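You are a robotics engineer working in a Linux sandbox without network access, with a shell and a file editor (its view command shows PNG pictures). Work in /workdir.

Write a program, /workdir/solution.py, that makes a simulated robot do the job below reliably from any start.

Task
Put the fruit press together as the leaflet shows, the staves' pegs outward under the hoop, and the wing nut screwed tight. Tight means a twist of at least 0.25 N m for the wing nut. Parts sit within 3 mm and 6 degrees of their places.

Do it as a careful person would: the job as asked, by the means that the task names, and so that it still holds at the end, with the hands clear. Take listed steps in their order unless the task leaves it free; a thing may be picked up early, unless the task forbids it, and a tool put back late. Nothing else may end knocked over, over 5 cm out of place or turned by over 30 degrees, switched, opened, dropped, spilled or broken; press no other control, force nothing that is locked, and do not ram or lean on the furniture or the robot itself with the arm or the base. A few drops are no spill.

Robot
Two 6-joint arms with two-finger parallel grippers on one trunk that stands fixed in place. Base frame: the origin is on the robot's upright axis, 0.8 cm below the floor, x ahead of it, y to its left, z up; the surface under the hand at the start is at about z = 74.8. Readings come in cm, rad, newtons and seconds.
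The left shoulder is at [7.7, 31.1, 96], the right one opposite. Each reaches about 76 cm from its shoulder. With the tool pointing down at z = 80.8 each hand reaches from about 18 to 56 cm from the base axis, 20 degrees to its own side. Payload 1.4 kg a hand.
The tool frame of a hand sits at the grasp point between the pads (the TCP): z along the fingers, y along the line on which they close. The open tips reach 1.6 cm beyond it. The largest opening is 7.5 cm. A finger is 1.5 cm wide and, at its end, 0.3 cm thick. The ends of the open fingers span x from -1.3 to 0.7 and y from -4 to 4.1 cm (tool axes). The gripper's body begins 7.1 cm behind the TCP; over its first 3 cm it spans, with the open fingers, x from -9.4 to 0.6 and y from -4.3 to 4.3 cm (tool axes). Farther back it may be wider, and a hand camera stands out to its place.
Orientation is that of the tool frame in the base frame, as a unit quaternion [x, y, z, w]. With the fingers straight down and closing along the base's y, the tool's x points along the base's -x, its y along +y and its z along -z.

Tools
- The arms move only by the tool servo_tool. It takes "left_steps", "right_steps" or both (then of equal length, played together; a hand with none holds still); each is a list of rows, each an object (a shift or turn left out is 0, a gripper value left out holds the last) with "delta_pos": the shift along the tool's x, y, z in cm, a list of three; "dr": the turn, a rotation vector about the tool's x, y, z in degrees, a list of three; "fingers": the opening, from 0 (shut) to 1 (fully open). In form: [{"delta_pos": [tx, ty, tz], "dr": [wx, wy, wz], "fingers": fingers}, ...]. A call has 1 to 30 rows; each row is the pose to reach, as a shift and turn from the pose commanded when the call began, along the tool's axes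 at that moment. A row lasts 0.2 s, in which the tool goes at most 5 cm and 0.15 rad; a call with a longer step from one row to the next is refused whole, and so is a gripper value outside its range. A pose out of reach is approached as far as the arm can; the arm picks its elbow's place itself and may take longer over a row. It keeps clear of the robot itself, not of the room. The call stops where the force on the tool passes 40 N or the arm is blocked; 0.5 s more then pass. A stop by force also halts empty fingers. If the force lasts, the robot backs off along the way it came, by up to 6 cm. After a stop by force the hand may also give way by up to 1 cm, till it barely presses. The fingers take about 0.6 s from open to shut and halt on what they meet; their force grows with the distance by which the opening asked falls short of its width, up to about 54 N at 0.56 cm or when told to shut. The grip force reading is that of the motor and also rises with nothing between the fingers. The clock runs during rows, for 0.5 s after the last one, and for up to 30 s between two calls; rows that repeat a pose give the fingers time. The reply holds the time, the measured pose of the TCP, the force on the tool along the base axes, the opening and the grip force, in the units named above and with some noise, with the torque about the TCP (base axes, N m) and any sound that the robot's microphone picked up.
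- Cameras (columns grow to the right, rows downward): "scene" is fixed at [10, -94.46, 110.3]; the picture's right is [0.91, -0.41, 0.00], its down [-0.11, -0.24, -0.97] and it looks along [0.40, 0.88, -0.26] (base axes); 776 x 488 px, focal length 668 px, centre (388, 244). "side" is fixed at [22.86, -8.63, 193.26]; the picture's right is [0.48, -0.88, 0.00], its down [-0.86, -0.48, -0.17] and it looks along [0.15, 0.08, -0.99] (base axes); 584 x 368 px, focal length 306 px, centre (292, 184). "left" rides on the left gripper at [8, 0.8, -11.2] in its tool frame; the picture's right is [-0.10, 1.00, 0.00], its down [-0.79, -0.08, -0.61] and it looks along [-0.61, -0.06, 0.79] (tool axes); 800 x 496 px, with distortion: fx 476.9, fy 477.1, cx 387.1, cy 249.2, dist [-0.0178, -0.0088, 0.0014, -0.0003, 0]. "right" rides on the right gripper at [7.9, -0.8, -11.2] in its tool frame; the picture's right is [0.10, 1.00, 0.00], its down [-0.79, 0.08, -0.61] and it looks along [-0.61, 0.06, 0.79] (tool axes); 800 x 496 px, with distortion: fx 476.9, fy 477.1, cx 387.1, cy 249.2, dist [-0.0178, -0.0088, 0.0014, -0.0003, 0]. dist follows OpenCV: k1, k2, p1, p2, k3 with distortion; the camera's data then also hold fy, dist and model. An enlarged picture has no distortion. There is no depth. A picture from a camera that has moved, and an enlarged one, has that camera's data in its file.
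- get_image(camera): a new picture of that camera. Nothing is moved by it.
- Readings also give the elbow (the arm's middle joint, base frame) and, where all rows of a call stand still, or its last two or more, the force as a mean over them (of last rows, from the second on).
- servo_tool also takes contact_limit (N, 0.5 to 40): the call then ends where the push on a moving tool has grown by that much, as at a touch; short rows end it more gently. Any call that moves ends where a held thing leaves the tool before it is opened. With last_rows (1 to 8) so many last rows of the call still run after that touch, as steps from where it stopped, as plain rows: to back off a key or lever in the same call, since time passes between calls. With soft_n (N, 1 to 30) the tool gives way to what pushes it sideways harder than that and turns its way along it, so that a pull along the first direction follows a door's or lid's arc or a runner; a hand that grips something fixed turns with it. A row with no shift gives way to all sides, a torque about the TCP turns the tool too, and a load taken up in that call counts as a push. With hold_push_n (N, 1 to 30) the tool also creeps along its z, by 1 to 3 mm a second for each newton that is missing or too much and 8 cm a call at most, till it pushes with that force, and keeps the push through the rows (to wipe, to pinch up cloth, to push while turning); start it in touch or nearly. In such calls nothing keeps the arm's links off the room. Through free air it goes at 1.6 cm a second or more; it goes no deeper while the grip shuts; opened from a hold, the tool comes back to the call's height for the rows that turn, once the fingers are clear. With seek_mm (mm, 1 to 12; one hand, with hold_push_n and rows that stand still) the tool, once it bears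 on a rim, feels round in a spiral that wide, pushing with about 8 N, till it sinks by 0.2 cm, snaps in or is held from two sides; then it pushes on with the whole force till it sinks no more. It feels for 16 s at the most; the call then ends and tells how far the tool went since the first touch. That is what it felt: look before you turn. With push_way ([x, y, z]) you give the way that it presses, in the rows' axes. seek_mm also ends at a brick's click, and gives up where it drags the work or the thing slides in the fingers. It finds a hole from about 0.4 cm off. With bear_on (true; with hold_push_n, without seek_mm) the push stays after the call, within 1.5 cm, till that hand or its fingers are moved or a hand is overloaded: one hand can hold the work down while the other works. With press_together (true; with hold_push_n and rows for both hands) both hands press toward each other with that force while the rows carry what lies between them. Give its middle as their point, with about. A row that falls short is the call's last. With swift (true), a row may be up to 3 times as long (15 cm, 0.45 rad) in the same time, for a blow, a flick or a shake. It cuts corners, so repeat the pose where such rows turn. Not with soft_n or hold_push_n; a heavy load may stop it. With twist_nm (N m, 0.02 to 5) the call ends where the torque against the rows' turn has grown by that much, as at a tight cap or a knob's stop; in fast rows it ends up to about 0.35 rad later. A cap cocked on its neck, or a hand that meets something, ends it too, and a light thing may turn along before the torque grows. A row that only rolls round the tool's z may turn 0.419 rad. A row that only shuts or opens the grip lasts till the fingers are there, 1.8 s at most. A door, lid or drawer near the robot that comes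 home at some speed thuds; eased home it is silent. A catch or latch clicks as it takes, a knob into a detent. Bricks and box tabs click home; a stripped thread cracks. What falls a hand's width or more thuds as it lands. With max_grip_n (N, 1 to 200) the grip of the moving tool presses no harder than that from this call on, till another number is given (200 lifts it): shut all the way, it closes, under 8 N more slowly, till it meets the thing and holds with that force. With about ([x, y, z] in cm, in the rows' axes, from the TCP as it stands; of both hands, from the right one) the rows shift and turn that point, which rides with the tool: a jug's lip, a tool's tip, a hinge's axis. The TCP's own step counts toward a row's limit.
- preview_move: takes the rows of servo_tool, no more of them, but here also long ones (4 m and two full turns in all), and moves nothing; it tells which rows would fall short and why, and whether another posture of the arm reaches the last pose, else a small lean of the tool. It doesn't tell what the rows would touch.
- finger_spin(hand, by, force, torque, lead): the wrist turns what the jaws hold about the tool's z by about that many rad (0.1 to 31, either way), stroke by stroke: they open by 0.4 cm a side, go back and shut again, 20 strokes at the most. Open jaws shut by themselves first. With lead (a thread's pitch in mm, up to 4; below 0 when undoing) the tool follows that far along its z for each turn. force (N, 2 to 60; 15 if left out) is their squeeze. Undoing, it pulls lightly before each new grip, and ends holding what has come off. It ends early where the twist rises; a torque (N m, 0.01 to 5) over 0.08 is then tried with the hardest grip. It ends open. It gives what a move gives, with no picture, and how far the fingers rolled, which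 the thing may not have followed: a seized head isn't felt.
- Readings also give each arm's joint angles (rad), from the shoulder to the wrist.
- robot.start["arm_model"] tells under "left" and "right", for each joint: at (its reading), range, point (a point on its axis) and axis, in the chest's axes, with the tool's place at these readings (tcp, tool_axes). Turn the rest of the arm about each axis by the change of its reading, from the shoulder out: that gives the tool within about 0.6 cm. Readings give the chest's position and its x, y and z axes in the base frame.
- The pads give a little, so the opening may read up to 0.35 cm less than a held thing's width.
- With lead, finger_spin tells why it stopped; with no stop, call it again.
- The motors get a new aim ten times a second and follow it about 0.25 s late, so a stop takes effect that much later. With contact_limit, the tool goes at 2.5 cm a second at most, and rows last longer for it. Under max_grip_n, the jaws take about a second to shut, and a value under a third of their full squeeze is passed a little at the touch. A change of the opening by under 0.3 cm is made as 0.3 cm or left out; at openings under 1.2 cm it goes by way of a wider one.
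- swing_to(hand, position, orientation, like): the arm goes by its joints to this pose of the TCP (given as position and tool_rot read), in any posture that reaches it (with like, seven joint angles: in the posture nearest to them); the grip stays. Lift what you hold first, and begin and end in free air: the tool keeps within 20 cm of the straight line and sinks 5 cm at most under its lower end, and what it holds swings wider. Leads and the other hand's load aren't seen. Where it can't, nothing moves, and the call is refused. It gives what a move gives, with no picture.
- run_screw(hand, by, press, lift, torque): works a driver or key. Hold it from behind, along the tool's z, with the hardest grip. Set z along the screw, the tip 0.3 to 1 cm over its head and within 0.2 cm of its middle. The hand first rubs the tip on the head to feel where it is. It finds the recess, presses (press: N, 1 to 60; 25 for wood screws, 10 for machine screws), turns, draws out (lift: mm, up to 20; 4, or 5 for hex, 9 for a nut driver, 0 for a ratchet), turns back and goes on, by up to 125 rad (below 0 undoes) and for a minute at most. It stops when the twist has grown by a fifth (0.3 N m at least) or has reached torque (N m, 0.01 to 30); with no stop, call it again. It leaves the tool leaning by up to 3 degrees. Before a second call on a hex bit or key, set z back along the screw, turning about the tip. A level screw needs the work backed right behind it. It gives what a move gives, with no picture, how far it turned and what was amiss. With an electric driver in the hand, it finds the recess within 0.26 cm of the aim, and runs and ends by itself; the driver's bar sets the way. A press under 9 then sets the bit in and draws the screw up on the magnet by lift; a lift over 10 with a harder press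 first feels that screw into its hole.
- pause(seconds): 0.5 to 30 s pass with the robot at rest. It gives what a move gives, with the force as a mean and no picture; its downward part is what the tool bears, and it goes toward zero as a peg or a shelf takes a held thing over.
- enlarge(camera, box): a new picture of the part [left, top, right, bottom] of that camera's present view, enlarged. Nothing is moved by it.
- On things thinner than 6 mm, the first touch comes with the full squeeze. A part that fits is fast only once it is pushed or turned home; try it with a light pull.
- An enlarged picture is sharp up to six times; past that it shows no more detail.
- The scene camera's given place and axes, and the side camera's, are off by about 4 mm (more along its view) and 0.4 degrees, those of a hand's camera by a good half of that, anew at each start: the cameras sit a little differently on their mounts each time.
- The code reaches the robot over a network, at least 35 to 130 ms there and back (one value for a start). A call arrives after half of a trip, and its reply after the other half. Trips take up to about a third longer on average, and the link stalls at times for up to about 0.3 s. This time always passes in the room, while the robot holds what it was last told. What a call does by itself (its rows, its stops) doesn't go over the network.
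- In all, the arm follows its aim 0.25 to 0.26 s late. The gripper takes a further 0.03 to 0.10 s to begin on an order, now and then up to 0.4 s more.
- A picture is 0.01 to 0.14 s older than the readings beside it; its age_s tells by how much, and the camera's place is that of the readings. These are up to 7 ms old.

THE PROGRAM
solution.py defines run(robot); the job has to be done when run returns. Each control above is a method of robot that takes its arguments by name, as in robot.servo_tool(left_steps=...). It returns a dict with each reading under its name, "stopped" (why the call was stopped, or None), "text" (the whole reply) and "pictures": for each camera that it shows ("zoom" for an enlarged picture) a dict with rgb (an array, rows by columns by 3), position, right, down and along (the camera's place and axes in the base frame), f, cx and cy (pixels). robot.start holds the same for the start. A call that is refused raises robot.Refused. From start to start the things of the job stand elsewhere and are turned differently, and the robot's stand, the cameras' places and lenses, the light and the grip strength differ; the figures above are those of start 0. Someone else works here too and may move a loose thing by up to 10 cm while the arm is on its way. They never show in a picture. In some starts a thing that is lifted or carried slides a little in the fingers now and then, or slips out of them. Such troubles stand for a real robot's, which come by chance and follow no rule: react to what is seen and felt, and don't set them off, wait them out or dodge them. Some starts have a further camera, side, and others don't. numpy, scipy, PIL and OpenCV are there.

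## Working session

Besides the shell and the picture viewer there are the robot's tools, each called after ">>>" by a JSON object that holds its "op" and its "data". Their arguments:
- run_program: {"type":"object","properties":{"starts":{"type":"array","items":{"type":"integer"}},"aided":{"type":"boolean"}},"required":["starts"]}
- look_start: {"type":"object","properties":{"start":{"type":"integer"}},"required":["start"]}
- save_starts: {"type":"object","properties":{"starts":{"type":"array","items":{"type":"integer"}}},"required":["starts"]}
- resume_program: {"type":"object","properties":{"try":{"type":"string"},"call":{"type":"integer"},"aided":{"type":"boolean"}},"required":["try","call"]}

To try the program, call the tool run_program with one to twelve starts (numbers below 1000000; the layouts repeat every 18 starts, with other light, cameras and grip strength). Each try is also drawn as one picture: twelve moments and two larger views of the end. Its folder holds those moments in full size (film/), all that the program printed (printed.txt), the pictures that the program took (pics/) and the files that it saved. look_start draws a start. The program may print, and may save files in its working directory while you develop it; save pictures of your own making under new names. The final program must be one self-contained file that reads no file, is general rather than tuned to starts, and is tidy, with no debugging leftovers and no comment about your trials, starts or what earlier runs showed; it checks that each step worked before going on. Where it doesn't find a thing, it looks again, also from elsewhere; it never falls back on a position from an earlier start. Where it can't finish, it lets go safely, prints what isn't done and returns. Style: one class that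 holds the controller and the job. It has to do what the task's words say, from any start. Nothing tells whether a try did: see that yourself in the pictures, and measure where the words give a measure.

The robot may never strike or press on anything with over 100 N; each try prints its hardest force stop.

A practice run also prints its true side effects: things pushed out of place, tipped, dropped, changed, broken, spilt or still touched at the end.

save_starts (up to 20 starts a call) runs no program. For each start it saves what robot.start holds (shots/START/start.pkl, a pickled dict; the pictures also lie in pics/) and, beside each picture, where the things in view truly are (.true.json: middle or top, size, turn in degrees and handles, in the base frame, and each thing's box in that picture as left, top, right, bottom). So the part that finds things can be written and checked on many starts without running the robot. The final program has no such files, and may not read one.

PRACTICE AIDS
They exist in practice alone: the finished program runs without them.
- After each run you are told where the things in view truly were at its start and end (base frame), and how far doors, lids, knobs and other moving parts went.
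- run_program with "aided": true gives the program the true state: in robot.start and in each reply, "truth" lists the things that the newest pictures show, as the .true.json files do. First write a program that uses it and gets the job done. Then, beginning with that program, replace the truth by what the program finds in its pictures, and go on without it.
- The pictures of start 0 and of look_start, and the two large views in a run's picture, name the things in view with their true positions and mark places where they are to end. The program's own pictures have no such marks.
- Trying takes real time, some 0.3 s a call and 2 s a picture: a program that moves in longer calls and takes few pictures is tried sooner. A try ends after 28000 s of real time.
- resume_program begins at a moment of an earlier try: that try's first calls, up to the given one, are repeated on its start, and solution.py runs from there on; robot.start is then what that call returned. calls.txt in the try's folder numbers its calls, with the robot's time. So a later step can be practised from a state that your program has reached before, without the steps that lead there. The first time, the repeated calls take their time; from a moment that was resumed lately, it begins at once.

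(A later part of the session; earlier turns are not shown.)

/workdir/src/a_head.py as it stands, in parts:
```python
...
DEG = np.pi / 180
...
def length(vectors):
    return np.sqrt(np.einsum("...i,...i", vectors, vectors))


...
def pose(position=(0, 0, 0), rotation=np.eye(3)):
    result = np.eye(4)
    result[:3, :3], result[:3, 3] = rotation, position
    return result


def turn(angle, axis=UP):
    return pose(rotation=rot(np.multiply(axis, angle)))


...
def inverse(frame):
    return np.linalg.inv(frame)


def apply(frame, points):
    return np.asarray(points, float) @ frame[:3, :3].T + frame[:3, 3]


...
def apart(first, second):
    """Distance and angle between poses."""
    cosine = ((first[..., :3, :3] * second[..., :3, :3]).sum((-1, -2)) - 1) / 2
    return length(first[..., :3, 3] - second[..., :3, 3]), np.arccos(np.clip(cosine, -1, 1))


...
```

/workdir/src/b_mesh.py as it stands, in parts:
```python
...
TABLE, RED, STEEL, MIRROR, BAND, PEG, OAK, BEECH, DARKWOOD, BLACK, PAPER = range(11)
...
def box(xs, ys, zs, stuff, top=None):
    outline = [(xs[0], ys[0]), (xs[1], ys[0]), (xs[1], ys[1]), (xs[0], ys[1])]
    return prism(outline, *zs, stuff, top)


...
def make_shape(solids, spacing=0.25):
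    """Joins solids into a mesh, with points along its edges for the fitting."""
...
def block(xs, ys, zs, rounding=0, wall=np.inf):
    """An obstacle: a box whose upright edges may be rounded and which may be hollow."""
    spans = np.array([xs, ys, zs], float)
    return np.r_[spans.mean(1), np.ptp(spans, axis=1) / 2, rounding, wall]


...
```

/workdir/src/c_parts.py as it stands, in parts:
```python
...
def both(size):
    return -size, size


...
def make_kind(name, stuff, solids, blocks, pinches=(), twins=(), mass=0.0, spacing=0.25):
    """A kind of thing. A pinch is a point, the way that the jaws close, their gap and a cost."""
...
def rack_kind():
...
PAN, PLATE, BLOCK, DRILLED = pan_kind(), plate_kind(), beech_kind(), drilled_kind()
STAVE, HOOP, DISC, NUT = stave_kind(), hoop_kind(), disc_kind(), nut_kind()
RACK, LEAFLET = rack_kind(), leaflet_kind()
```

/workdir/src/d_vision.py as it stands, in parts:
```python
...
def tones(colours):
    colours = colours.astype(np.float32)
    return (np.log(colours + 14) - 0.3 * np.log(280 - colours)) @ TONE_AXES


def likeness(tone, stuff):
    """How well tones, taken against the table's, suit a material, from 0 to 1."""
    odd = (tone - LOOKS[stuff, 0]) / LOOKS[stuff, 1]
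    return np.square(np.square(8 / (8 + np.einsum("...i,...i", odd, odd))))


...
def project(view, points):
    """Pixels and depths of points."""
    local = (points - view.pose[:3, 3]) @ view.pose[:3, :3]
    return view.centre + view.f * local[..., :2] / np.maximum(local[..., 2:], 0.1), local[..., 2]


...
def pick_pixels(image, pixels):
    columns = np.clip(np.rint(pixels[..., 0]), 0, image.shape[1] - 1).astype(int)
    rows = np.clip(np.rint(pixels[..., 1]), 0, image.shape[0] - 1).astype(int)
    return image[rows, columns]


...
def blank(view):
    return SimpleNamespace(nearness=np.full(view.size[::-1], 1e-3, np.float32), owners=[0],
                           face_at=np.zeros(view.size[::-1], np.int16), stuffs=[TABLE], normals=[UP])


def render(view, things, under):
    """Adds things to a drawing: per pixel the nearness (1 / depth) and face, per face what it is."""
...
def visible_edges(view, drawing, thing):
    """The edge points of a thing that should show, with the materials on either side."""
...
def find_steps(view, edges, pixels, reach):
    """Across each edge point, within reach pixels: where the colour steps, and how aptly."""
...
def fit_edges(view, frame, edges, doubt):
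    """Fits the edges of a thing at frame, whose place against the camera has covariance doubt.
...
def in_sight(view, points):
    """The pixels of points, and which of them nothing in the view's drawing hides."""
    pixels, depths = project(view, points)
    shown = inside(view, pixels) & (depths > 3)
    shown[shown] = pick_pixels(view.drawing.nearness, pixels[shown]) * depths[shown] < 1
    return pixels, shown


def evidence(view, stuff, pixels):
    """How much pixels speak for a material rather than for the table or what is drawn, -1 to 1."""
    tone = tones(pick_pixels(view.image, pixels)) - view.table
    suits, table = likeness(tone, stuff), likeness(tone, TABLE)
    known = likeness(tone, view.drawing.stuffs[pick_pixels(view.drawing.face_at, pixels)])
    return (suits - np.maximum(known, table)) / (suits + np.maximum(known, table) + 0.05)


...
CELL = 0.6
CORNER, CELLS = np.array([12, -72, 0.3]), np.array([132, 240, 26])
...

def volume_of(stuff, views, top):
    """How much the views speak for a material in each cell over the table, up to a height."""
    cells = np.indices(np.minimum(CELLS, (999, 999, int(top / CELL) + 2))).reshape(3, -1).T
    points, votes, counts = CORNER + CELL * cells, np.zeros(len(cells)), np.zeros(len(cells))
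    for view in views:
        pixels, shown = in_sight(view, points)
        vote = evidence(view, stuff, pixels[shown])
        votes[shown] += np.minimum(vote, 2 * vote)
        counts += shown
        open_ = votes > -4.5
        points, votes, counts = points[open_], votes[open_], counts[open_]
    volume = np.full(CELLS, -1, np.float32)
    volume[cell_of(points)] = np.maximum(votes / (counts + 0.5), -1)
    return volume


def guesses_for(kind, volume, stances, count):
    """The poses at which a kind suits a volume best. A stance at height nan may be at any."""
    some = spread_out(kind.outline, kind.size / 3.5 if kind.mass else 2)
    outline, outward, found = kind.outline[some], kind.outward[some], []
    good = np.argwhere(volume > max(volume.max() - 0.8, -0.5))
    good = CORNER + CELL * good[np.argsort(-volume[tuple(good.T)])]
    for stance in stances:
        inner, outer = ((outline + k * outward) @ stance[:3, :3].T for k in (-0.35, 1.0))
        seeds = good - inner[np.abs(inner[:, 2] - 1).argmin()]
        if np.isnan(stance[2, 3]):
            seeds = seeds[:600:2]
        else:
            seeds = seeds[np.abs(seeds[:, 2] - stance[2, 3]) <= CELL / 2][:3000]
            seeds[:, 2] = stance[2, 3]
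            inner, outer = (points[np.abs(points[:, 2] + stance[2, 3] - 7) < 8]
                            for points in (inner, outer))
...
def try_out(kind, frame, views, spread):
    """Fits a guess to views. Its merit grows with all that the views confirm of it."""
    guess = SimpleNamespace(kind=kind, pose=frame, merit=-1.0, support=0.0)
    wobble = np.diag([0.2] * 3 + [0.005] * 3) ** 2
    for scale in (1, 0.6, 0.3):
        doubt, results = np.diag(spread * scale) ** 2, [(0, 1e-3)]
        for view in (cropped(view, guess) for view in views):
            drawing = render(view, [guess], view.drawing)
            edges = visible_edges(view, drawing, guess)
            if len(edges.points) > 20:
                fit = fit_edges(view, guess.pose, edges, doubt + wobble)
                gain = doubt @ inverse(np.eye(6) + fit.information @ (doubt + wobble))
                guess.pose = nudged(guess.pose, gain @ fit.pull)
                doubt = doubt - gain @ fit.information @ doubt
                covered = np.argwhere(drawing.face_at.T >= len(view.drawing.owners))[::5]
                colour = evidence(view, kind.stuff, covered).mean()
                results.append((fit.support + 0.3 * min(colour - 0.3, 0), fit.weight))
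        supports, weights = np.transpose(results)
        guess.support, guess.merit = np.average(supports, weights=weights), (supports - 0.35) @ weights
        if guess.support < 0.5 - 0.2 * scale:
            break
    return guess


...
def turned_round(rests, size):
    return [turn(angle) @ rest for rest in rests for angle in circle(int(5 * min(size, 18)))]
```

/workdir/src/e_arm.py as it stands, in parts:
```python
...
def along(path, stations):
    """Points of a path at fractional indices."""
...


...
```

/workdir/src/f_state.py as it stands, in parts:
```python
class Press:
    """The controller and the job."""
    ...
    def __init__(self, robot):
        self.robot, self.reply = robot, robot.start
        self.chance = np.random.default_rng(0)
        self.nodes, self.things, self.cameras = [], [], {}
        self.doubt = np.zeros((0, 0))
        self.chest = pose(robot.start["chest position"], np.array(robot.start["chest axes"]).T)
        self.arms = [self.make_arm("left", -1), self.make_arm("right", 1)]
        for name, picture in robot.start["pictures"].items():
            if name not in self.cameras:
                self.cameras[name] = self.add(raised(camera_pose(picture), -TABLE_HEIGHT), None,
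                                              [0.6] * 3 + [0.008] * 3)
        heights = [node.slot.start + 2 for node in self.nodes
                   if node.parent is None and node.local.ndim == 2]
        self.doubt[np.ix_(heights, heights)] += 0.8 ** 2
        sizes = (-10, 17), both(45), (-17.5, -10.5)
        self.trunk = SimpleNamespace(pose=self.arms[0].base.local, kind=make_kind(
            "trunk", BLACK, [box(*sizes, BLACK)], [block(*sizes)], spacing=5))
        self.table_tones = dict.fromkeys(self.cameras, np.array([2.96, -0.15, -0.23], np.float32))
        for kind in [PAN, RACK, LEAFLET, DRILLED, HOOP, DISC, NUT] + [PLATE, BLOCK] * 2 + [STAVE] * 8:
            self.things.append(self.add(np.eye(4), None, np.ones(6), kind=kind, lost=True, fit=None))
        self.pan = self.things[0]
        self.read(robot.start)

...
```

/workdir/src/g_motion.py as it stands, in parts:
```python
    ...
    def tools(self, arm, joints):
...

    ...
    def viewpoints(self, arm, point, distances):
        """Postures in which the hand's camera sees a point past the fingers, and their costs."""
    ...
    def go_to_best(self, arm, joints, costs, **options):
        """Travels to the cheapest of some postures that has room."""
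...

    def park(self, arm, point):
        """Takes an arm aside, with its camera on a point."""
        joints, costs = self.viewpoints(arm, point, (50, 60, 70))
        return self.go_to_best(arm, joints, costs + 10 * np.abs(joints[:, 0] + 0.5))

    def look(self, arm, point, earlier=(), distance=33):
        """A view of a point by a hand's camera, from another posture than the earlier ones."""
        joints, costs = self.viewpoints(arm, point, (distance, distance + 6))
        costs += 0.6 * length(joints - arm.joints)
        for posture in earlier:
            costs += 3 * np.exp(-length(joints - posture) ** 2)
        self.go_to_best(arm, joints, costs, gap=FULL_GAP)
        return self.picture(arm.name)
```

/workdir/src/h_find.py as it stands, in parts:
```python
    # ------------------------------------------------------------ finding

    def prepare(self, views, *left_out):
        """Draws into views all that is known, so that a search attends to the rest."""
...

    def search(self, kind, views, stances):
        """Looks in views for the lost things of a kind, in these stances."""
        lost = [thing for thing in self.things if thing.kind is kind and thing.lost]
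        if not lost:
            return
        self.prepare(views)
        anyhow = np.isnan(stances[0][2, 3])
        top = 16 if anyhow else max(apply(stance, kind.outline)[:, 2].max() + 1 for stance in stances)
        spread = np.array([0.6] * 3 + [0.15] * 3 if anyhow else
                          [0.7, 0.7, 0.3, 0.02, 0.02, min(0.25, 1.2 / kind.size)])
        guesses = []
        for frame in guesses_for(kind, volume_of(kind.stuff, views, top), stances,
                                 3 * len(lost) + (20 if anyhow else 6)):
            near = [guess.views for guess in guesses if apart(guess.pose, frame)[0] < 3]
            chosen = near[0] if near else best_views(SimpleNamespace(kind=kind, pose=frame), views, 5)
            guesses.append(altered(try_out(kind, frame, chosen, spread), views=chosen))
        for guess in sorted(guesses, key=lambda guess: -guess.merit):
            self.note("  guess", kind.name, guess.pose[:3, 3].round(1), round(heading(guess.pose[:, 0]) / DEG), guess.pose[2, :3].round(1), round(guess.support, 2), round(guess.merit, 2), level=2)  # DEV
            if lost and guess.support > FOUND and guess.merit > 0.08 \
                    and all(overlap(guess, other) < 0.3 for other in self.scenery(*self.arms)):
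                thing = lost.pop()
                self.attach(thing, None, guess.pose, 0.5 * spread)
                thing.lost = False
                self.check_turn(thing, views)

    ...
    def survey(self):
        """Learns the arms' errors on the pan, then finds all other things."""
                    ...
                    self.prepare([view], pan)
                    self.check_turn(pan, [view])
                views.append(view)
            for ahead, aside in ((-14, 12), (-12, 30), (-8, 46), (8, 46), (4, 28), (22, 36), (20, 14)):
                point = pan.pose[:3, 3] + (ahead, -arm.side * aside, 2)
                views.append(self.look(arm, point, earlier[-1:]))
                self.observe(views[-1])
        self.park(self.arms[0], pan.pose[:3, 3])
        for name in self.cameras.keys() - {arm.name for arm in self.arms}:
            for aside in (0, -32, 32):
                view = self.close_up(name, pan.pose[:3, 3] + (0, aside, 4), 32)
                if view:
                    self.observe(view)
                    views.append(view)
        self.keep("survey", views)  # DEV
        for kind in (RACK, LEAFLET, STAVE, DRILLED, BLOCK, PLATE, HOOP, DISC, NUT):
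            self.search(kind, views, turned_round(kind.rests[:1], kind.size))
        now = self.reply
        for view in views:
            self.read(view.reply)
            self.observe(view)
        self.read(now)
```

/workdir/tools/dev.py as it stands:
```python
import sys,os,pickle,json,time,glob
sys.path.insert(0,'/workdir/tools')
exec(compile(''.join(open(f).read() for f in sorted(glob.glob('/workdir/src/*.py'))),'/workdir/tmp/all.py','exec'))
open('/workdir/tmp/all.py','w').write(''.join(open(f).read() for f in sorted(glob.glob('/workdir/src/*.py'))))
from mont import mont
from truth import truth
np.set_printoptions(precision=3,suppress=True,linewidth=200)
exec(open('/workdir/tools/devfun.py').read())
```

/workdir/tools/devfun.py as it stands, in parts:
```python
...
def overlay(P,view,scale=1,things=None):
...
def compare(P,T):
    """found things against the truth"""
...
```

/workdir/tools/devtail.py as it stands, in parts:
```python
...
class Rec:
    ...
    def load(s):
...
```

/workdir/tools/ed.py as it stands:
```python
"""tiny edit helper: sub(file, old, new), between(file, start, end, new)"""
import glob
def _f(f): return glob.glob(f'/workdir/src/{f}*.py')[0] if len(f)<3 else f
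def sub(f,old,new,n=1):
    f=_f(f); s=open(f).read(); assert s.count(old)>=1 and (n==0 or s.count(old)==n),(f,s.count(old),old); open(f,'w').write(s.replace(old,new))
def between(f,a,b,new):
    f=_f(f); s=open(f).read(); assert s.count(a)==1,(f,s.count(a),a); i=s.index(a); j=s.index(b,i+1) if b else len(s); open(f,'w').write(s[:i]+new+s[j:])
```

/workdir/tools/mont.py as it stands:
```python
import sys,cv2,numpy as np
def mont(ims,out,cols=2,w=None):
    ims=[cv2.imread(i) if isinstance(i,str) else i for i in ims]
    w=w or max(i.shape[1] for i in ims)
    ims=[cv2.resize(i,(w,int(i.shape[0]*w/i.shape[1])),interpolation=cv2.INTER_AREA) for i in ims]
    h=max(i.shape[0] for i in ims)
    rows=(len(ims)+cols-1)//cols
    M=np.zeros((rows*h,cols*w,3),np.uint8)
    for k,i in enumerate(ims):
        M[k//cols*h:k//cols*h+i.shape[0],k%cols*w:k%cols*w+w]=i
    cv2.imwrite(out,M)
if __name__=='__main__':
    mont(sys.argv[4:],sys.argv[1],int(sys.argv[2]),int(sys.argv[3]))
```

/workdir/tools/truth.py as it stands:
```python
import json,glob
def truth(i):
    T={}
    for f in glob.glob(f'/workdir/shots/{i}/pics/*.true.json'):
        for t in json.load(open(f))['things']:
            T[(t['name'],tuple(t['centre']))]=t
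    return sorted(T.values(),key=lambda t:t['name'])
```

>>> {"op": "run_program", "data": {"starts": [10,0]}}

```text
start 10: the program ran to its end; ended at 98 s after 59 calls; force stops 0; side effects: none; picture: runs/010_start10/film.png
truly, at the start (base frame, cm): press pan middle [34.2, -2.6, 81.0], turned -177.0 degrees; oak stave middle [28.2, 44.9, 78.5], turned 176.0 degrees; oak stave middle [45.2, 44.3, 78.5], turned 104.0 degrees; oak stave middle [47.4, 5.9, 78.5], turned -52.0 degrees; oak stave middle [24.1, 24.8, 78.5], turned 8.0 degrees; oak stave middle [37.5, 49.9, 78.5], turned 98.0 degrees; oak stave middle [60.2, 7.3, 78.5], turned -53.0 degrees; oak stave middle [25.1, 37.5, 78.5], turned 72.0 degrees; oak stave middle [21.2, 30.1, 78.5], turned -128.0 degrees; steel hoop middle [50.9, 22.8, 74.3], turned -102.0 degrees; half plate middle [33.8, -28.8, 75.3], turned -33.0 degrees; beech block middle [54.9, -15.3, 75.5], turned -20.0 degrees; half plate middle [33.5, -42.5, 75.3], turned -40.0 degrees; beech block middle [54.5, -5.8, 75.5], turned -53.0 degrees; drilled block middle [41.0, -18.5, 75.3], turned 19.0 degrees; iron disc middle [52.6, -30.8, 74.1], turned -91.0 degrees
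truly, at the end (base frame, cm): press pan middle [34.2, -2.6, 81.0], turned -177.0 degrees; oak stave middle [28.2, 44.9, 78.5], turned 176.0 degrees; oak stave middle [45.2, 44.3, 78.5], turned 104.0 degrees; oak stave middle [47.4, 5.9, 78.5], turned -52.0 degrees; oak stave middle [24.1, 24.8, 78.5], turned 8.0 degrees; oak stave middle [37.5, 49.9, 78.5], turned 98.0 degrees; oak stave middle [60.2, 7.3, 78.5], turned -53.0 degrees; oak stave middle [25.1, 37.5, 78.5], turned 72.0 degrees; oak stave middle [21.2, 30.1, 78.5], turned -128.0 degrees; steel hoop middle [50.9, 22.8, 74.3], turned -102.0 degrees; half plate middle [33.8, -28.8, 75.3], turned -33.0 degrees; beech block middle [54.9, -15.3, 75.5], turned -20.0 degrees; half plate middle [33.5, -42.5, 75.3], turned -40.0 degrees; beech block middle [54.5, -5.8, 75.5], turned -53.0 degrees; drilled block middle [41.0, -18.5, 75.3], turned 19.0 degrees; iron disc middle [52.6, -30.8, 74.1], turned -91.0 degrees
[97|59|64] be 0.2/0 be 0.1/0 dr 0.2/0 ha 0.2/0 ha 0.2/0 iron disc MISSING st 0.3/0 st 0.3/1 st 0.1/0 st 0.2/0 st 0.3/0 st 0.2/0 st 0.3/0 st 0.2/0 pa 0.0/0 steel hoop MISSING lost:['rack', 'hoop', 'disc']
[97|59|64] left [[-9.0, -26.0, -16.0, -22.0, -14.0, -10.0], [9.0, 21.0, 15.0, 20.0, 17.0, 14.0]] [ 0.3 -0.4  0.4 -1.1  0.6  2.7]
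[97|59|64] right [[-8.0, -21.0, -19.0, -20.0, -15.0, -14.0], [8.0, 21.0, 14.0, 18.0, 12.0, 14.0]] [-0.1  0.2  0.4  3.6  0.9  0.1]
[97|59|64] END real 90 cpu 30

start 0: the program ran to its end; ended at 89 s after 59 calls; force stops 0; side effects: none; picture: runs/010_start0/film.png
truly, at the start (base frame, cm): press pan middle [45.4, -2.7, 82.3], turned 3.0 degrees; oak stave middle [47.9, 25.9, 79.8], turned -79.0 degrees; oak stave middle [32.5, 25.3, 79.8], turned -13.0 degrees; oak stave middle [67.3, 15.9, 79.8], turned 139.0 degrees; oak stave middle [56.7, 14.4, 79.8], turned 73.0 degrees; oak stave middle [31.4, 13.0, 79.8], turned -87.0 degrees; oak stave middle [43.1, 31.0, 80.2], turned -87.0 degrees; oak stave middle [34.9, 47.2, 79.8], turned -78.0 degrees; oak stave middle [44.2, 46.2, 79.8], turned -19.0 degrees; steel hoop middle [71.3, 30.6, 75.6], turned -83.0 degrees; half plate middle [38.7, -21.2, 76.7], turned 130.0 degrees; beech block middle [77.1, -32.5, 76.8], turned 91.0 degrees; half plate middle [34.0, -38.0, 76.7], turned 112.0 degrees; beech block middle [46.3, -34.9, 76.8], turned 174.0 degrees; drilled block middle [51.2, -22.6, 76.6], turned 41.0 degrees; iron disc middle [64.3, -45.9, 75.4], turned 90.0 degrees
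truly, at the end (base frame, cm): press pan middle [45.4, -2.7, 82.3], turned 3.0 degrees; oak stave middle [47.9, 25.9, 79.8], turned -79.0 degrees; oak stave middle [32.5, 25.3, 79.8], turned -13.0 degrees; oak stave middle [67.3, 15.9, 79.8], turned 139.0 degrees; oak stave middle [56.7, 14.4, 79.8], turned 73.0 degrees; oak stave middle [31.4, 13.0, 79.8], turned -87.0 degrees; oak stave middle [43.1, 31.0, 80.2], turned -87.0 degrees; oak stave middle [34.9, 47.2, 79.8], turned -78.0 degrees; oak stave middle [44.2, 46.2, 79.8], turned -19.0 degrees; steel hoop middle [71.3, 30.6, 75.6], turned -83.0 degrees; half plate middle [38.7, -21.2, 76.7], turned 130.0 degrees; beech block middle [77.1, -32.5, 76.8], turned 91.0 degrees; half plate middle [34.0, -38.0, 76.7], turned 112.0 degrees; beech block middle [46.3, -34.9, 76.8], turned 174.0 degrees; drilled block middle [51.2, -22.6, 76.6], turned 41.0 degrees; iron disc middle [64.3, -45.9, 75.4], turned 90.0 degrees
[88|59|62] be 0.3/0 be 0.2/0 dr 0.1/0 ha 0.2/0 ha 0.3/0 di 0.3/1 st 0.1/0 st 0.2/0 st 0.1/0 st 0.1/0 st 0.1/0 st 7.0/7!!! st 0.2/0 st 0.3/0 pa 0.0/0 steel hoop MISSING lost:['rack', 'hoop', 'stave']
[88|59|62] left [[-9.0, -22.0, -18.0, -20.0, -12.0, -15.0], [9.0, 23.0, 15.0, 20.0, 10.0, 14.0]] [-0.1  0.1 -0.1  0.3  0.   2. ]
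[88|59|62] right [[-9.0, -25.0, -15.0, -24.0, -13.0, -12.0], [9.0, 23.0, 18.0, 21.0, 9.0, 16.0]] [ 0.1  0.1 -0.5 -0.2  0.6 -1. ]
[88|59|62] END real 82 cpu 26
```

```bash
cd /workdir && grep -h "guess \(rack\|hoop\|disc\|leaf\)" runs/010_start10/log.txt | awk '{c[$3]++; if(c[$3]<4) print}'; grep -h "guess \(rack\|hoop\|leaf\)" runs/010_start0/log.txt | awk '{c[$3]++; if(c[$3]<3) print}'; grep "guess stave\|turn" runs/010_start0/log.txt | head -24; grep fingers runs/010_start10/log.txt | tail -8; du -sh runs/010_start0; cd runs/010_start10/dbg; python3 ../../../tools/mont.py /workdir/tmp/m.jpg 5 400 $(ls | tail -30)
```

```text
[97|59|34]   guess rack [31.2 26.2 -0.2] 92 [-0. -0.  1.] 0.43 0.06
[97|59|34]   guess rack [31.2 26.1 -0.4] -87 [0. 0. 1.] 0.41 0.04
[97|59|34]   guess rack [31.  28.9  0. ] -88 [0. 0. 1.] 0.32 -0.02
[97|59|34]   guess leaflet [66.4 -1.5  0.4] -93 [0.  0.9 0.5] 0.75 0.62
[97|59|34]   guess leaflet [66.3 -1.5  0.5] -92 [0.  0.9 0.5] 0.75 0.62
[97|59|34]   guess leaflet [110.9  10.2   0.4] 179 [0.  0.9 0.5] 0.18 -0.17
[97|59|34]   guess hoop [12.3 18.9  0.6] -138 [ 0. -0.  1.] 0.09 -0.46
[97|59|34]   guess hoop [12.8 12.7  0.7] -117 [-0. -0.  1.] 0.1 -0.47
[97|59|34]   guess hoop [12.8  2.7  0.9] -140 [0. 0. 1.] 0.08 -0.51
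[97|59|34]   guess disc [ 75.7 -69.3   0.4] -109 [-0.  0.  1.] 0.37 0.03
[97|59|34]   guess disc [ 30.7 -71.8   0.4] -139 [-0. -0.  1.] 0.24 -0.2
[97|59|34]   guess disc [83.2 16.5  0.5] 82 [0. 0. 1.] 0.11 -0.27
[88|59|32]   guess rack [39.9 27.4 -0.4] -87 [-0. -0.  1.] 0.3 -0.04
[88|59|32]   guess rack [40.  27.4 -0.5] 92 [-0. -0.  1.] 0.3 -0.04
[88|59|32]   guess leaflet [78.2 -6.6  0.5] -92 [-0.   0.9  0.5] 0.8 1.19
[88|59|32]   guess leaflet [78.2 -6.6  0.5] -92 [-0.   0.9  0.5] 0.79 1.19
[88|59|32]   guess hoop [31.  66.7  1. ] 133 [-0.  0.  1.] 0.13 -0.21
[88|59|32]   guess hoop [ 47.5 -74.    0.4] 2 [0.  0.1 1. ] 0.14 -0.56
[0|0|0]   turn pan [0.11 0.08 0.09 0.08 0.09 0.08 0.1  0.09 0.1  0.08 0.1  0.07 0.09 0.07 0.1  0.07]
[10|4|2]   turn pan [0.21 0.03 0.19 0.03 0.19 0.03 0.19 0.05 0.19 0.03 0.19 0.03 0.19 0.04 0.19 0.04]
[88|59|32]   guess stave [66.9 15.2  4.9] 139 [-0.  0.  1.] 0.8 1.66
[88|59|32]   turn stave [2.69 2.31]
[88|59|32]   guess stave [66.9 15.2  4.9] 139 [-0. -0.  1.] 0.79 1.64
[88|59|32]   guess stave [56.  14.1  5. ] 73 [ 0. -0.  1.] 0.77 1.45
[88|59|32]   turn stave [2.56 2.14]
[88|59|32]   guess stave [56.  14.1  5.1] -107 [-0.  0.  1.] 0.69 1.28
[88|59|32]   guess stave [44.3 46.2  5. ] -19 [-0.  0.  1.] 0.74 1.28
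[88|59|32]   turn stave [1.42 1.28]
[88|59|32]   guess stave [44.3 46.2  4.9] -19 [-0.  0.  1.] 0.74 1.27
[88|59|32]   guess stave [48.  25.6  5. ] -79 [0. 0. 1.] 0.71 1.26
[88|59|32]   turn stave [2.47 1.98]
[88|59|32]   guess stave [31.5 12.6  5.1] -87 [-0. -0.  1.] 0.69 1.15
[88|59|32]   turn stave [2.01 1.68]
[88|59|32]   guess stave [44.3 46.2  5. ] 161 [ 0. -0.  1.] 0.71 1.08
[88|59|32]   guess stave [48.  25.6  5. ] 101 [-0. -0.  1.] 0.65 1.03
[88|59|32]   guess stave [32.3 25.3  4.9] -13 [ 0. -0.  1.] 0.64 1.03
[88|59|32]   turn stave [1.56 1.18]
[88|59|32]   guess stave [31.5 12.6  5.1] 92 [0. 0. 1.] 0.61 0.91
[88|59|32]   guess stave [31.5 12.6  5. ] 93 [ 0. -0.  1.] 0.61 0.9
[88|59|32]   guess stave [32.3 25.3  5. ] 167 [-0.  0.  1.] 0.58 0.81
[88|59|32]   guess stave [66.8 15.1  4.9] -50 [-0. -0.  1.] 0.56 0.79
[88|59|32]   guess stave [35.1 46.9  5. ] -78 [-0.  0.  1.] 0.62 0.58
[19|8|4]   fingers right 0.64 [  7.89  -0.59 -11.22]
[23|10|5]   fingers right 0.67 [  7.89  -0.58 -11.22]
[28|12|6]   fingers right 0.77 [  7.89  -0.58 -11.23]
[55|29|14]   fingers left 0.69 [  7.95   0.82 -11.31]
[59|31|15]   fingers left 0.77 [  7.95   0.82 -11.31]
[63|33|16]   fingers left 0.51 [  7.95   0.81 -11.31]
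[66|35|18]   fingers left 0.43 [  7.95   0.81 -11.31]
[71|37|20]   fingers left 0.61 [  7.95   0.81 -11.32]
45M	runs/010_start0
```

View /workdir/tmp/m.jpg

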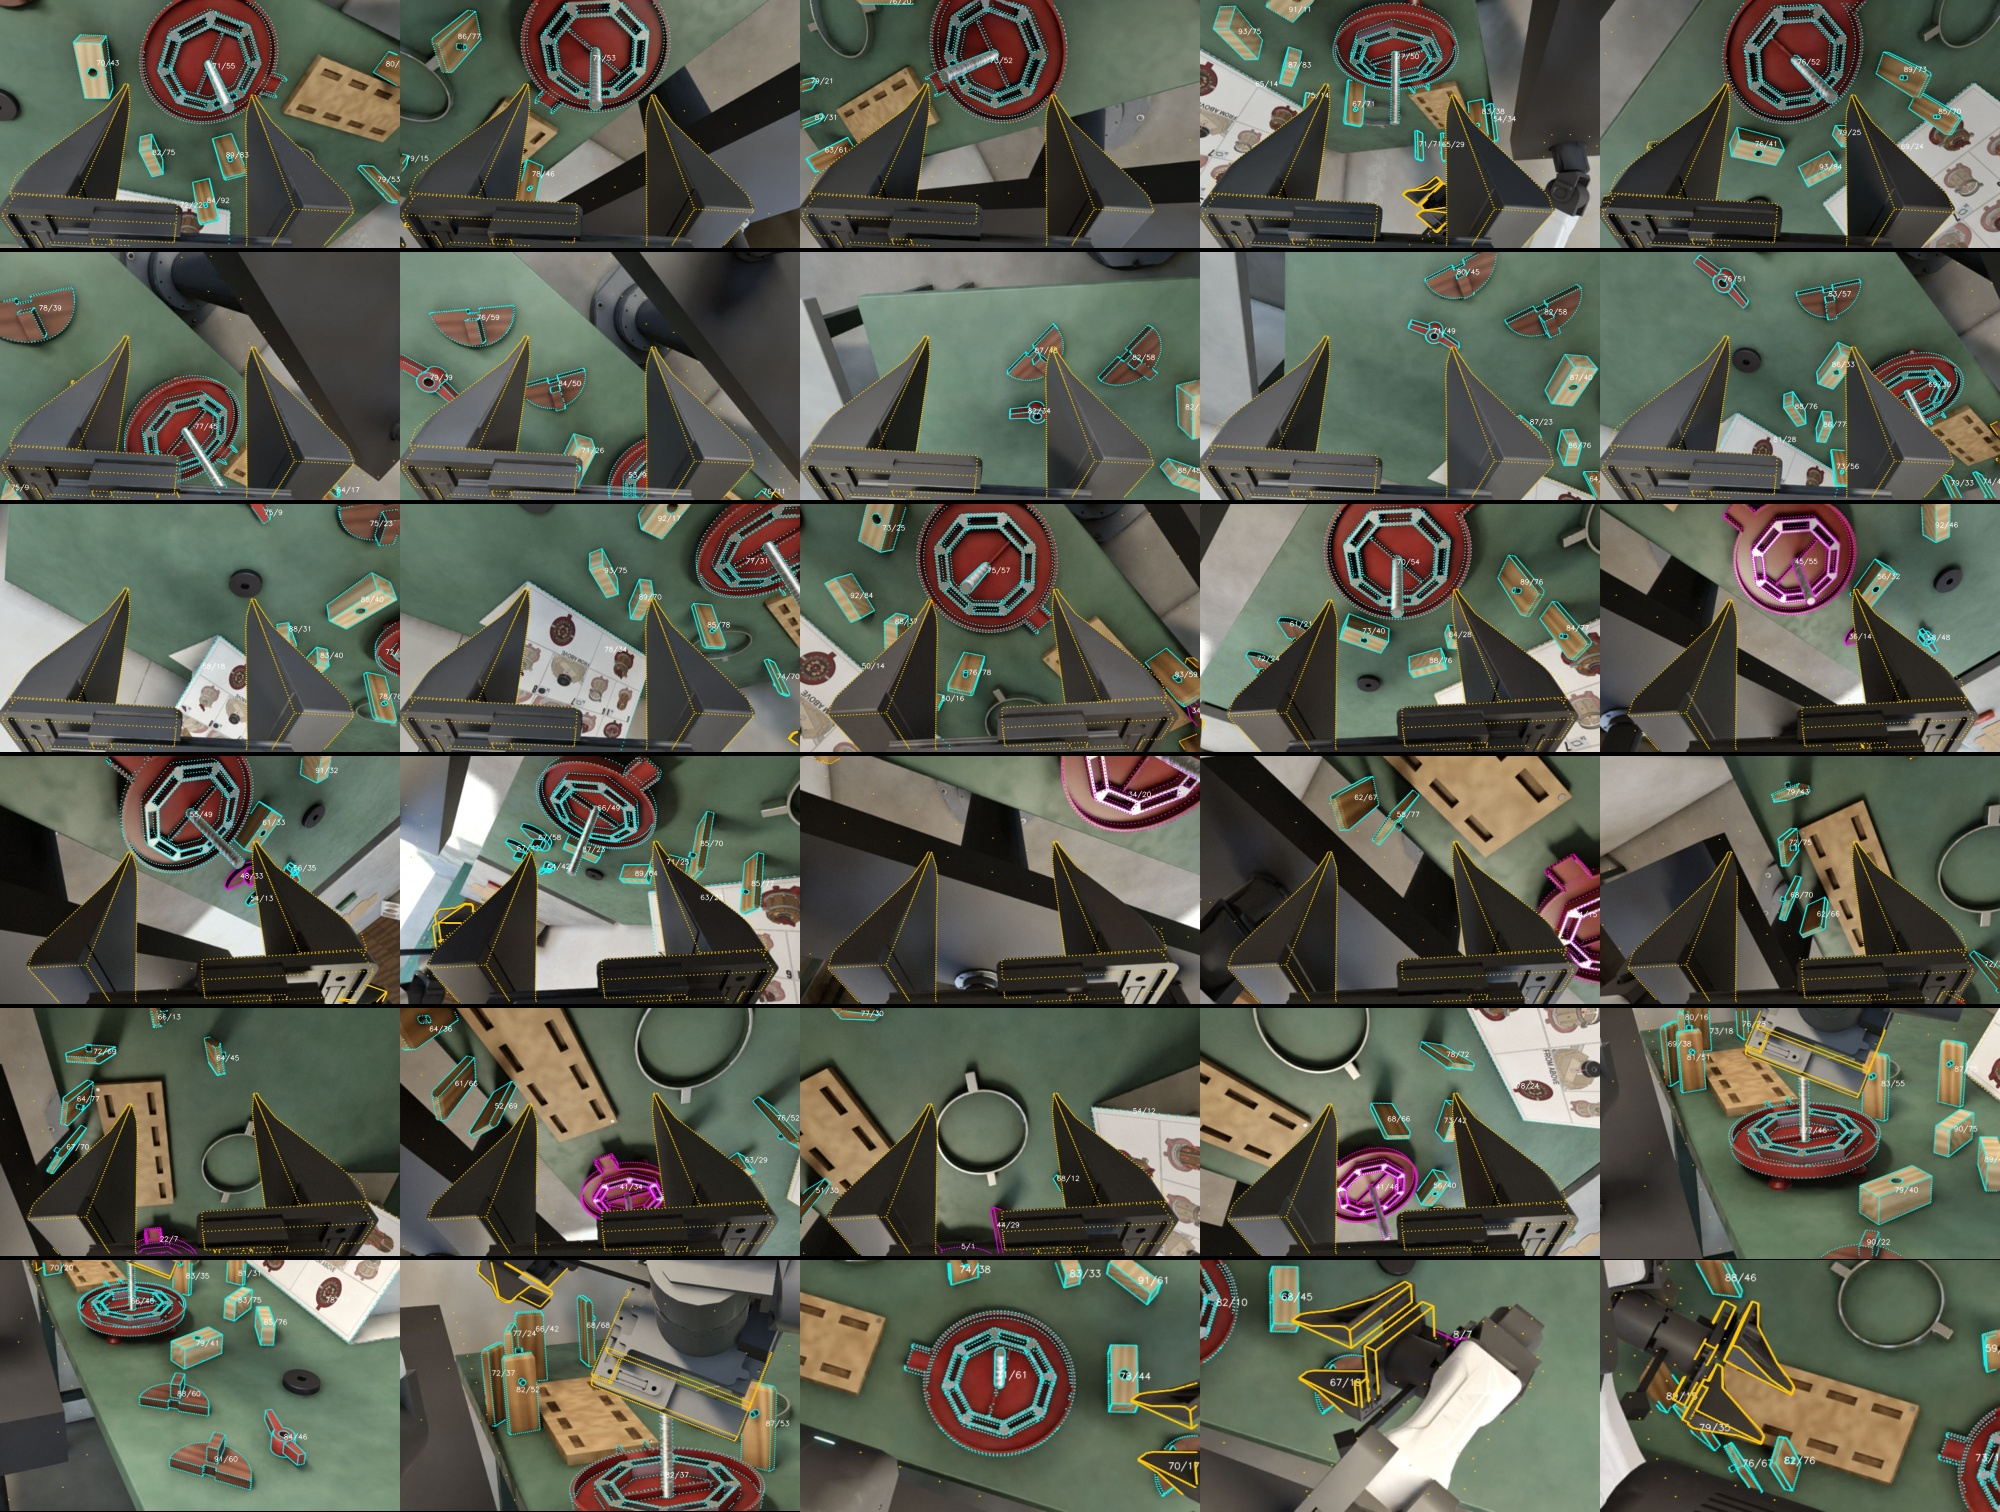

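```bash
cd /workdir && cat > tmp/e.py <<'E'
from ed import *
between('d','def evidence(','# ------','''def evidence(view, stuff):
    """At half size: how much a view speaks for a material, not the table or what is drawn."""
    tone = tones(view.image[::2, ::2]) - view.table
    drawn = view.drawing.stuffs[view.drawing.face_at[::2, ::2]]
    suits, known = likeness(tone, stuff), np.maximum(likeness(tone, TABLE), likeness(tone, drawn))
    return (suits - known) / (suits + known + 0.05)


''')
between('d','def volume_of(','        counts += shown','''def table_top(views):
    """For each column of cells, how far it is inside the table's edges."""
    points = CORNER + CELL * np.moveaxis(np.indices((*CELLS[:2], 1)), 0, -1)[:, :, 0]
    green = np.zeros(CELLS[:2], bool)
    for view in views:
        pixels, shown = in_sight(view, points)
        green |= shown & (likeness(tones(pick_pixels(view.image, pixels)) - view.table, TABLE) > 0.4)
    patches = ndimage.label(ndimage.binary_opening(green, iterations=6))[0]
    largest = patches == np.bincount(patches.ravel(), patches.ravel() > 0).argmax()
    top = cv2.fillConvexPoly(np.zeros(green.shape, np.uint8), cv2.convexHull(np.argwhere(largest.T)), 1)
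    return CELL * (ndimage.distance_transform_edt(top) - ndimage.distance_transform_edt(1 - top))


def volume_of(stuff, views, region, top):
    """How much the views speak for a material in each cell over a region, up to a height."""
    points = CORNER + CELL * np.argwhere(region[..., None] & (np.arange(CELLS[2]) * CELL < top + 1))
    votes, counts = np.zeros((2, len(points)))
    for view in views:
        pixels, shown = in_sight(view, points)
        if not shown.any():
            continue
        slop = 0.15 * view.f / np.median(length(points[shown][::20] - view.pose[:3, 3]))
        picture = cv2.dilate(evidence(view, stuff), None, iterations=int(slop + 0.5))
        vote = pick_pixels(picture, pixels[shown] / 2)
        votes[shown] += np.minimum(vote, 2 * vote)
''')
between('d','                covered = np.argwhere','                results.append','''                covered = drawing.face_at[::2, ::2] >= len(view.drawing.owners)
                colour = evidence(view, kind.stuff)[covered].sum() / (covered.sum() + 1)
''')
sub('d','for k in (-0.35, 1.0))','for k in (-0.3, 1.4))')
sub('h','volume_of(kind.stuff, views, top)','volume_of(kind.stuff, views, self.table > -2, top)')
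sub('h','''        self.keep("survey", views)  # DEV
''','''        self.prepare(views)
        self.table = table_top(views)
        self.keep("survey", views)  # DEV
''')
sub('f','        self.pan = self.things[0]\n','        self.pan, self.table = self.things[0], np.zeros(CELLS[:2])\n')
between('g','    def park(','    def look(','''    def park(self, arm, point):
        """Takes an arm aside and up, with its camera on a point."""
        joints, _ = self.viewpoints(arm, point, (45, 53, 61))
        home = arm.base.pose[:3, 3] * (1, 1, 0) + (30, -44 * arm.side, 34)
        return self.go_to_best(arm, joints, length(self.tools(arm, joints)[:, :3, 3] - home)
                               + 4 * np.abs(joints[:, 5]))

''')
E
./py tmp/e.py
cat >> tools/dev.py <<'E'
def records(path):
    R=[]
    with open(path+'/rec.pkl','rb') as f:
        while True:
            try: R.append(pickle.load(f))
            except EOFError: return R
def decoded(r): return {**r,'pictures':{c:{**p,'rgb':cv2.imdecode(p['rgb'],1)} for c,p in r['pictures'].items()}}
class Loose:
    """replays a record picture by picture"""
    Refused=KeyError
    def __init__(s,path): s.R=records(path); s.start=decoded(s.R[0][2]); s.n=0
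    def __getattr__(s,name):
        def f(**k):
            j=next(i for i in range(s.n+1,len(s.R)) if s.R[i][0] in('get_image','enlarge'))
            if name in('get_image','enlarge'):
                j=next(i for i in range(j,len(s.R)) if s.R[i][1].get('camera')==k['camera']); s.R.insert(s.n+1,s.R.pop(j)) if s.R[j-1][0]=='enlarge' else None
                s.n=next(i for i in range(s.n+1,len(s.R)) if s.R[i][0] in('get_image','enlarge')); return decoded(s.R[s.n][2])
            return next(s.R[i][2] for i in range(j,-1,-1) if 'left_position' in s.R[i][2])
        return f
Press.debug=lambda s,v:None; Press.trace=lambda s,*a:None; Press.keep=lambda s,*a:None
Press.note=lambda s,*a,level=1:print(*a) if level<=VERB[0] else None
VERB=[1]
def surveyed(path):
    P=Press(Loose(path)); out=[]
    def keep(n,v): out.append(v); raise StopIteration
    P.keep=keep; P.route=lambda arm,goal:goal[None]
    try: P.survey()
    except StopIteration: pass
    return P,out[0]
def refit(P,views,kind,make,par,rounds=6,sig=.3):
    """fits shape parameters; make(**par) gives a shape"""
    names=list(par); p0=dict(par)
    for it in range(rounds):
        s=kind.shape=make(**par); D=[]
        for n in names:
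            e=make(**{**par,n:par[n]+1e-4}).ends; D.append((e[s.edge,0]+s.along[:,None]*(e[s.edge,1]-e[s.edge,0])-s.points)/1e-4)
        D=np.array(D); H=np.eye(len(names))/sig**2; g=np.array([p0[n]-par[n] for n in names])/sig**2; sup=[]
        for v,others,things in views:
            d=render(v,others,blank(v))
            for t in things:
                e=visible_edges(v,d,t)
                if len(e.points)<30: continue
                W=np.diag([.1]*3+[.004]*3)**2; f=fit_edges(v,t.pose,e,W); sup.append(f.support)
                blur=max(1.2,6*(1-1.3*it/rounds))*v.f/apart(v.pose,t.pose)[0]/13
                pl,wo=find_steps(v,e,project(v,apply(t.pose,e.points))[0],int(3*blur)+2); b=wo*np.exp(-.5*((pl-(f.slopes@f.step)[:,None]*(it>rounds/2))/blur)**2)
                m=pl[np.arange(len(b)),b.argmax(1)]; w=b.max(1)/(b.max(1)+.25)/blur**2/3
                J=np.c_[f.slopes,np.einsum('pnj,nj->np',D[:,e.index],f.slopes[:,:3]@t.pose[:3,:3])]
                A=J.T*w@J; c=J.T*w@m; K=A[6:,:6]@inverse(A[:6,:6]+inverse(W)); H+=A[6:,6:]-K@A[:6,6:]; g+=c[6:]-K@c[:6]
        for n,x in zip(names,np.linalg.solve(H,g)): par[n]+=float(x)
        print(np.mean(sup).round(2),end=' ')
    print(kind.name,{n:round(x,2) for n,x in par.items()})
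E
sed -i 's/for name in self.cameras.keys() - {arm.name for arm in self.arms}:/for name in sorted(self.cameras.keys() - {arm.name for arm in self.arms}):/' src/h_find.py
cat > tmp/t.py <<'E'
from dev import *
def rack(x,y,h,sy,sw,sl,px):
    ys=[-y,-sy-sw,-sy+sw,sy-sw,sy+sw,y]; xs=[-x]+[px*k+s for k in(-1.5,-.5,.5,1.5) for s in both(sl)]+[x]
    s=[box(both(x),ys[i:i+2],(0,h),OAK) for i in(0,2,4)]+[box(xs[j:j+2],ys[i:i+2],(0,h),OAK) for i in(1,3) for j in range(0,10,2)]
    return make_shape(s+[box(both(12),both(4.5),(0,.4),OAK)],.6)
P,V=surveyed('runs/010_start10')
t=SimpleNamespace(kind=RACK,pose=pose((31.2,26.15,0))@turn(92.5*DEG))
refit(P,[(v,v.robot+[P.pan,t],[t]) for v in V],RACK,rack,dict(x=13,y=5.2,h=1.6,sy=3.5,sw=.6,sl=2,px=6.2),10)
E
./py tmp/t.py
```

```text
0.34 0.41 0.41 0.41 0.42 0.42 0.42 0.42 0.42 0.42 rack {'x': 12.96, 'y': 5.37, 'h': 1.31, 'sy': 3.52, 'sw': 0.4, 'sl': 1.97, 'px': 6.18}
```

```bash
cd /workdir && sed -i 's/dict(x=13,y=5.2,h=1.6,sy=3.5,sw=.6,sl=2,px=6.2),10)/dict(x=13,y=5.4,h=1.3,sy=3.5,sw=.6,sl=2,px=6.0),10)/' tmp/t.py && cat >> tmp/t.py <<'E'
mont([overlay(P,V[i],1,V[i].robot+[t]) for i in(19,21)],'tmp/a.jpg',2,800)
E
./py tmp/t.py
```

```text
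0.43 0.44 0.42 0.42 0.43 0.43 0.43 0.44 0.45 0.45 rack {'x': 12.96, 'y': 5.47, 'h': 1.31, 'sy': 3.52, 'sw': 0.37, 'sl': 1.97, 'px': 6.18}
```

View /workdir/tmp/a.jpg

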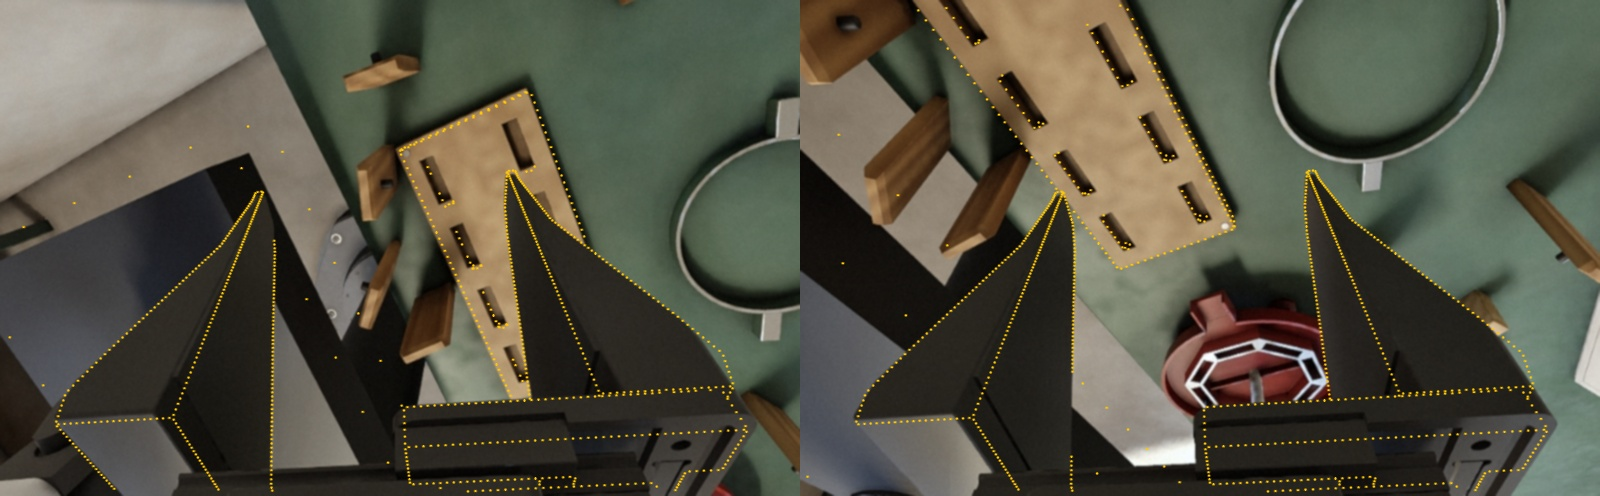

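```bash
cd /workdir && cat > tmp/e.py <<'E'
from ed import *
between('d','    suits = [np.where(edges.own','    shift =','''    vague = 0.1 + 0.4 * np.clip(np.abs(tone[..., 0] + 0.05) / 0.6 - 1.1, 0, 1)
    suits = [np.maximum(likeness(tone[:, window], edges.stuffs[:, [side]]) ** 0.6,
                        vague[:, window] + 0.17 * ~edges.own[:, [side]])
             for side, window in enumerate((np.s_[1:-5], np.s_[5:-1]))]
    worth = contrast ** 2 / (contrast ** 2 + 0.08 ** 2) * np.minimum(suits[0] * suits[1] * 2, 1)
''')
E
./py tmp/e.py; sed -i '$d' tmp/t.py; cat >> tmp/t.py <<'E'
for v in V[18:23]:
    d=render(v,v.robot+[t],blank(v)); print(np.median((tones(v.image)-v.table)[d.owners[d.face_at]==id(t)],0),v.table)
P,V=surveyed('runs/010_start0')
t=SimpleNamespace(kind=RACK,pose=pose((39.95,27.4,0))@turn(92.5*DEG))
refit(P,[(v,v.robot+[P.pan,t],[t]) for v in V],RACK,rack,dict(x=13,y=5.4,h=1.3,sy=3.5,sw=.6,sl=2,px=6.2),10)
E
./py tmp/t.py
```

```text
0.61 0.65 0.65 0.64 0.64 0.64 0.64 0.65 0.65 0.64 rack {'x': 12.99, 'y': 5.49, 'h': 1.29, 'sy': 3.49, 'sw': 0.59, 'sl': 1.98, 'px': 6.19}
[ 0.445  0.353 -0.154] [ 3.133 -0.098 -0.22 ]
[ 0.471  0.437 -0.165] [ 2.986 -0.178 -0.212]
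[ 0.524  0.423 -0.135] [ 2.925 -0.187 -0.215]
[ 0.403  0.405 -0.16 ] [ 3.13  -0.168 -0.186]
[ 0.44   0.426 -0.168] [ 3.03  -0.171 -0.206]
0.58 0.62 0.61 0.61 0.61 0.61 0.61 0.62 0.62 0.62 rack {'x': 13.19, 'y': 5.52, 'h': 1.26, 'sy': 3.51, 'sw': 0.59, 'sl': 1.83, 'px': 6.22}
```

```bash
cd /workdir && cat > tmp/e.py <<'E'
from ed import *
between('c','def rack_kind','def leaflet_kind','''def rack_kind():
    ys, zs = [-5.49, -4.09, -2.91, 2.91, 4.09, 5.49], (0, 1.32)
    xs = [-13] + [6.2 * k + x for k in (-1.5, -0.5, 0.5, 1.5) for x in both(1.98)] + [13]
    solids = [box(both(13), ys[i:i + 2], zs, BEECH) for i in (0, 2, 4)]
    solids += [box(xs[j:j + 2], ys[i:i + 2], zs, BEECH) for i in (1, 3) for j in range(0, 10, 2)]
    solids.append(box(both(12), both(4.5), (0, 0.4), BEECH))
    return make_kind("rack", BEECH, solids, [block(both(13), both(5.5), (0, 1.4))], spacing=0.6)


''')
E
./py tmp/e.py; cat > exp/t_detect.py <<'E'
from dev import *
for path in sys.argv[1:]:
    P,V=surveyed(path); t0=time.time(); L=[]
    P.note=lambda *a,level=1:L.append(a)
    for kind in (RACK, LEAFLET, STAVE, DRILLED, BLOCK, PLATE, HOOP, DISC, NUT):
        P.search(kind, V, turned_round(kind.rests[:1], kind.size))
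        G=[a for a in L if a[0]=='  guess' and a[1]==kind.name]; ok=lambda a:any(t.kind is kind and not t.lost and length(t.pose[:3,3]-a[2])<3.5 for t in P.things)
        print(kind.name[:5],[max(((float(a[6]),float(a[5])) for a in G if length(t.pose[:3,3]-a[2])<1))[::-1] for t in P.things if t.kind is kind and not t.lost][:2],'false',max([(float(a[5]),float(a[6])) for a in G if not ok(a)],default=0),end='; ')
    print('\n',compare(P,truth(int(path.split('start')[-1])%18)),round(time.time()-t0),(P.table>0).sum()*.36)
E
./py exp/t_detect.py runs/010_start10 runs/010_start0
```

```text
rack [(0.69, 0.27)] false (0.51, 0.12); leafl [(0.77, 0.66)] false (0.59, 0.32); stave [(0.54, 0.63), (0.71, 0.69)] false (0.44, 0.23); drill [(0.84, 1.01)] false (0.46, 0.23); beech [(0.86, 1.9), (0.91, 2.13)] false (0.72, 0.31); half  [(0.82, 1.23), (0.83, 1.4)] false 0; hoop [(0.65, 0.83)] false (0.56, 0.02); disc [(0.89, 1.67)] false (0.29, -0.06); wing  [(0.8, 0.97)] false (0.05, -0.61); 
 be 0.4/0 be 0.3/0 dr 0.4/0 ha 0.5/1 ha 0.5/1 di 0.4/3 st 0.2/0 st 0.1/0 st 0.2/0 st 0.1/0 st 0.1/0 st 0.3/0 st 7.8/103!!! st 0.1/0 pa 0.0/0 ho 0.2/0 lost:[] 18 8825.039999999999
rack [(0.64, 0.25)] false (0.43, 0.07); leafl [(0.81, 1.23)] false (0.23, -0.25); stave [(0.68, 0.72), (0.77, 1.29)] false 0; drill [(0.83, 1.02)] false (0.48, 0.3); beech [(0.76, 1.53), (0.88, 2.01)] false (0.24, -0.29); half  [(0.83, 1.2), (0.83, 1.36)] false 0; hoop [(0.71, 0.87)] false (0.5, 0.05); disc [(0.85, 1.61)] false (0.47, 0.14); wing  [(0.75, 0.97)] false (0.66, 0.02); 
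 be 0.6/0 be 0.3/0 dr 0.2/0 ha 0.3/0 ha 0.4/0 di 0.7/5 st 0.2/0 st 0.2/0 st 0.3/0 st 0.2/0 st 0.1/0 st 0.3/0 st 0.4/0 st 0.5/0 pa 0.0/0 ho 0.4/0 lost:[] 16 7737.48
```

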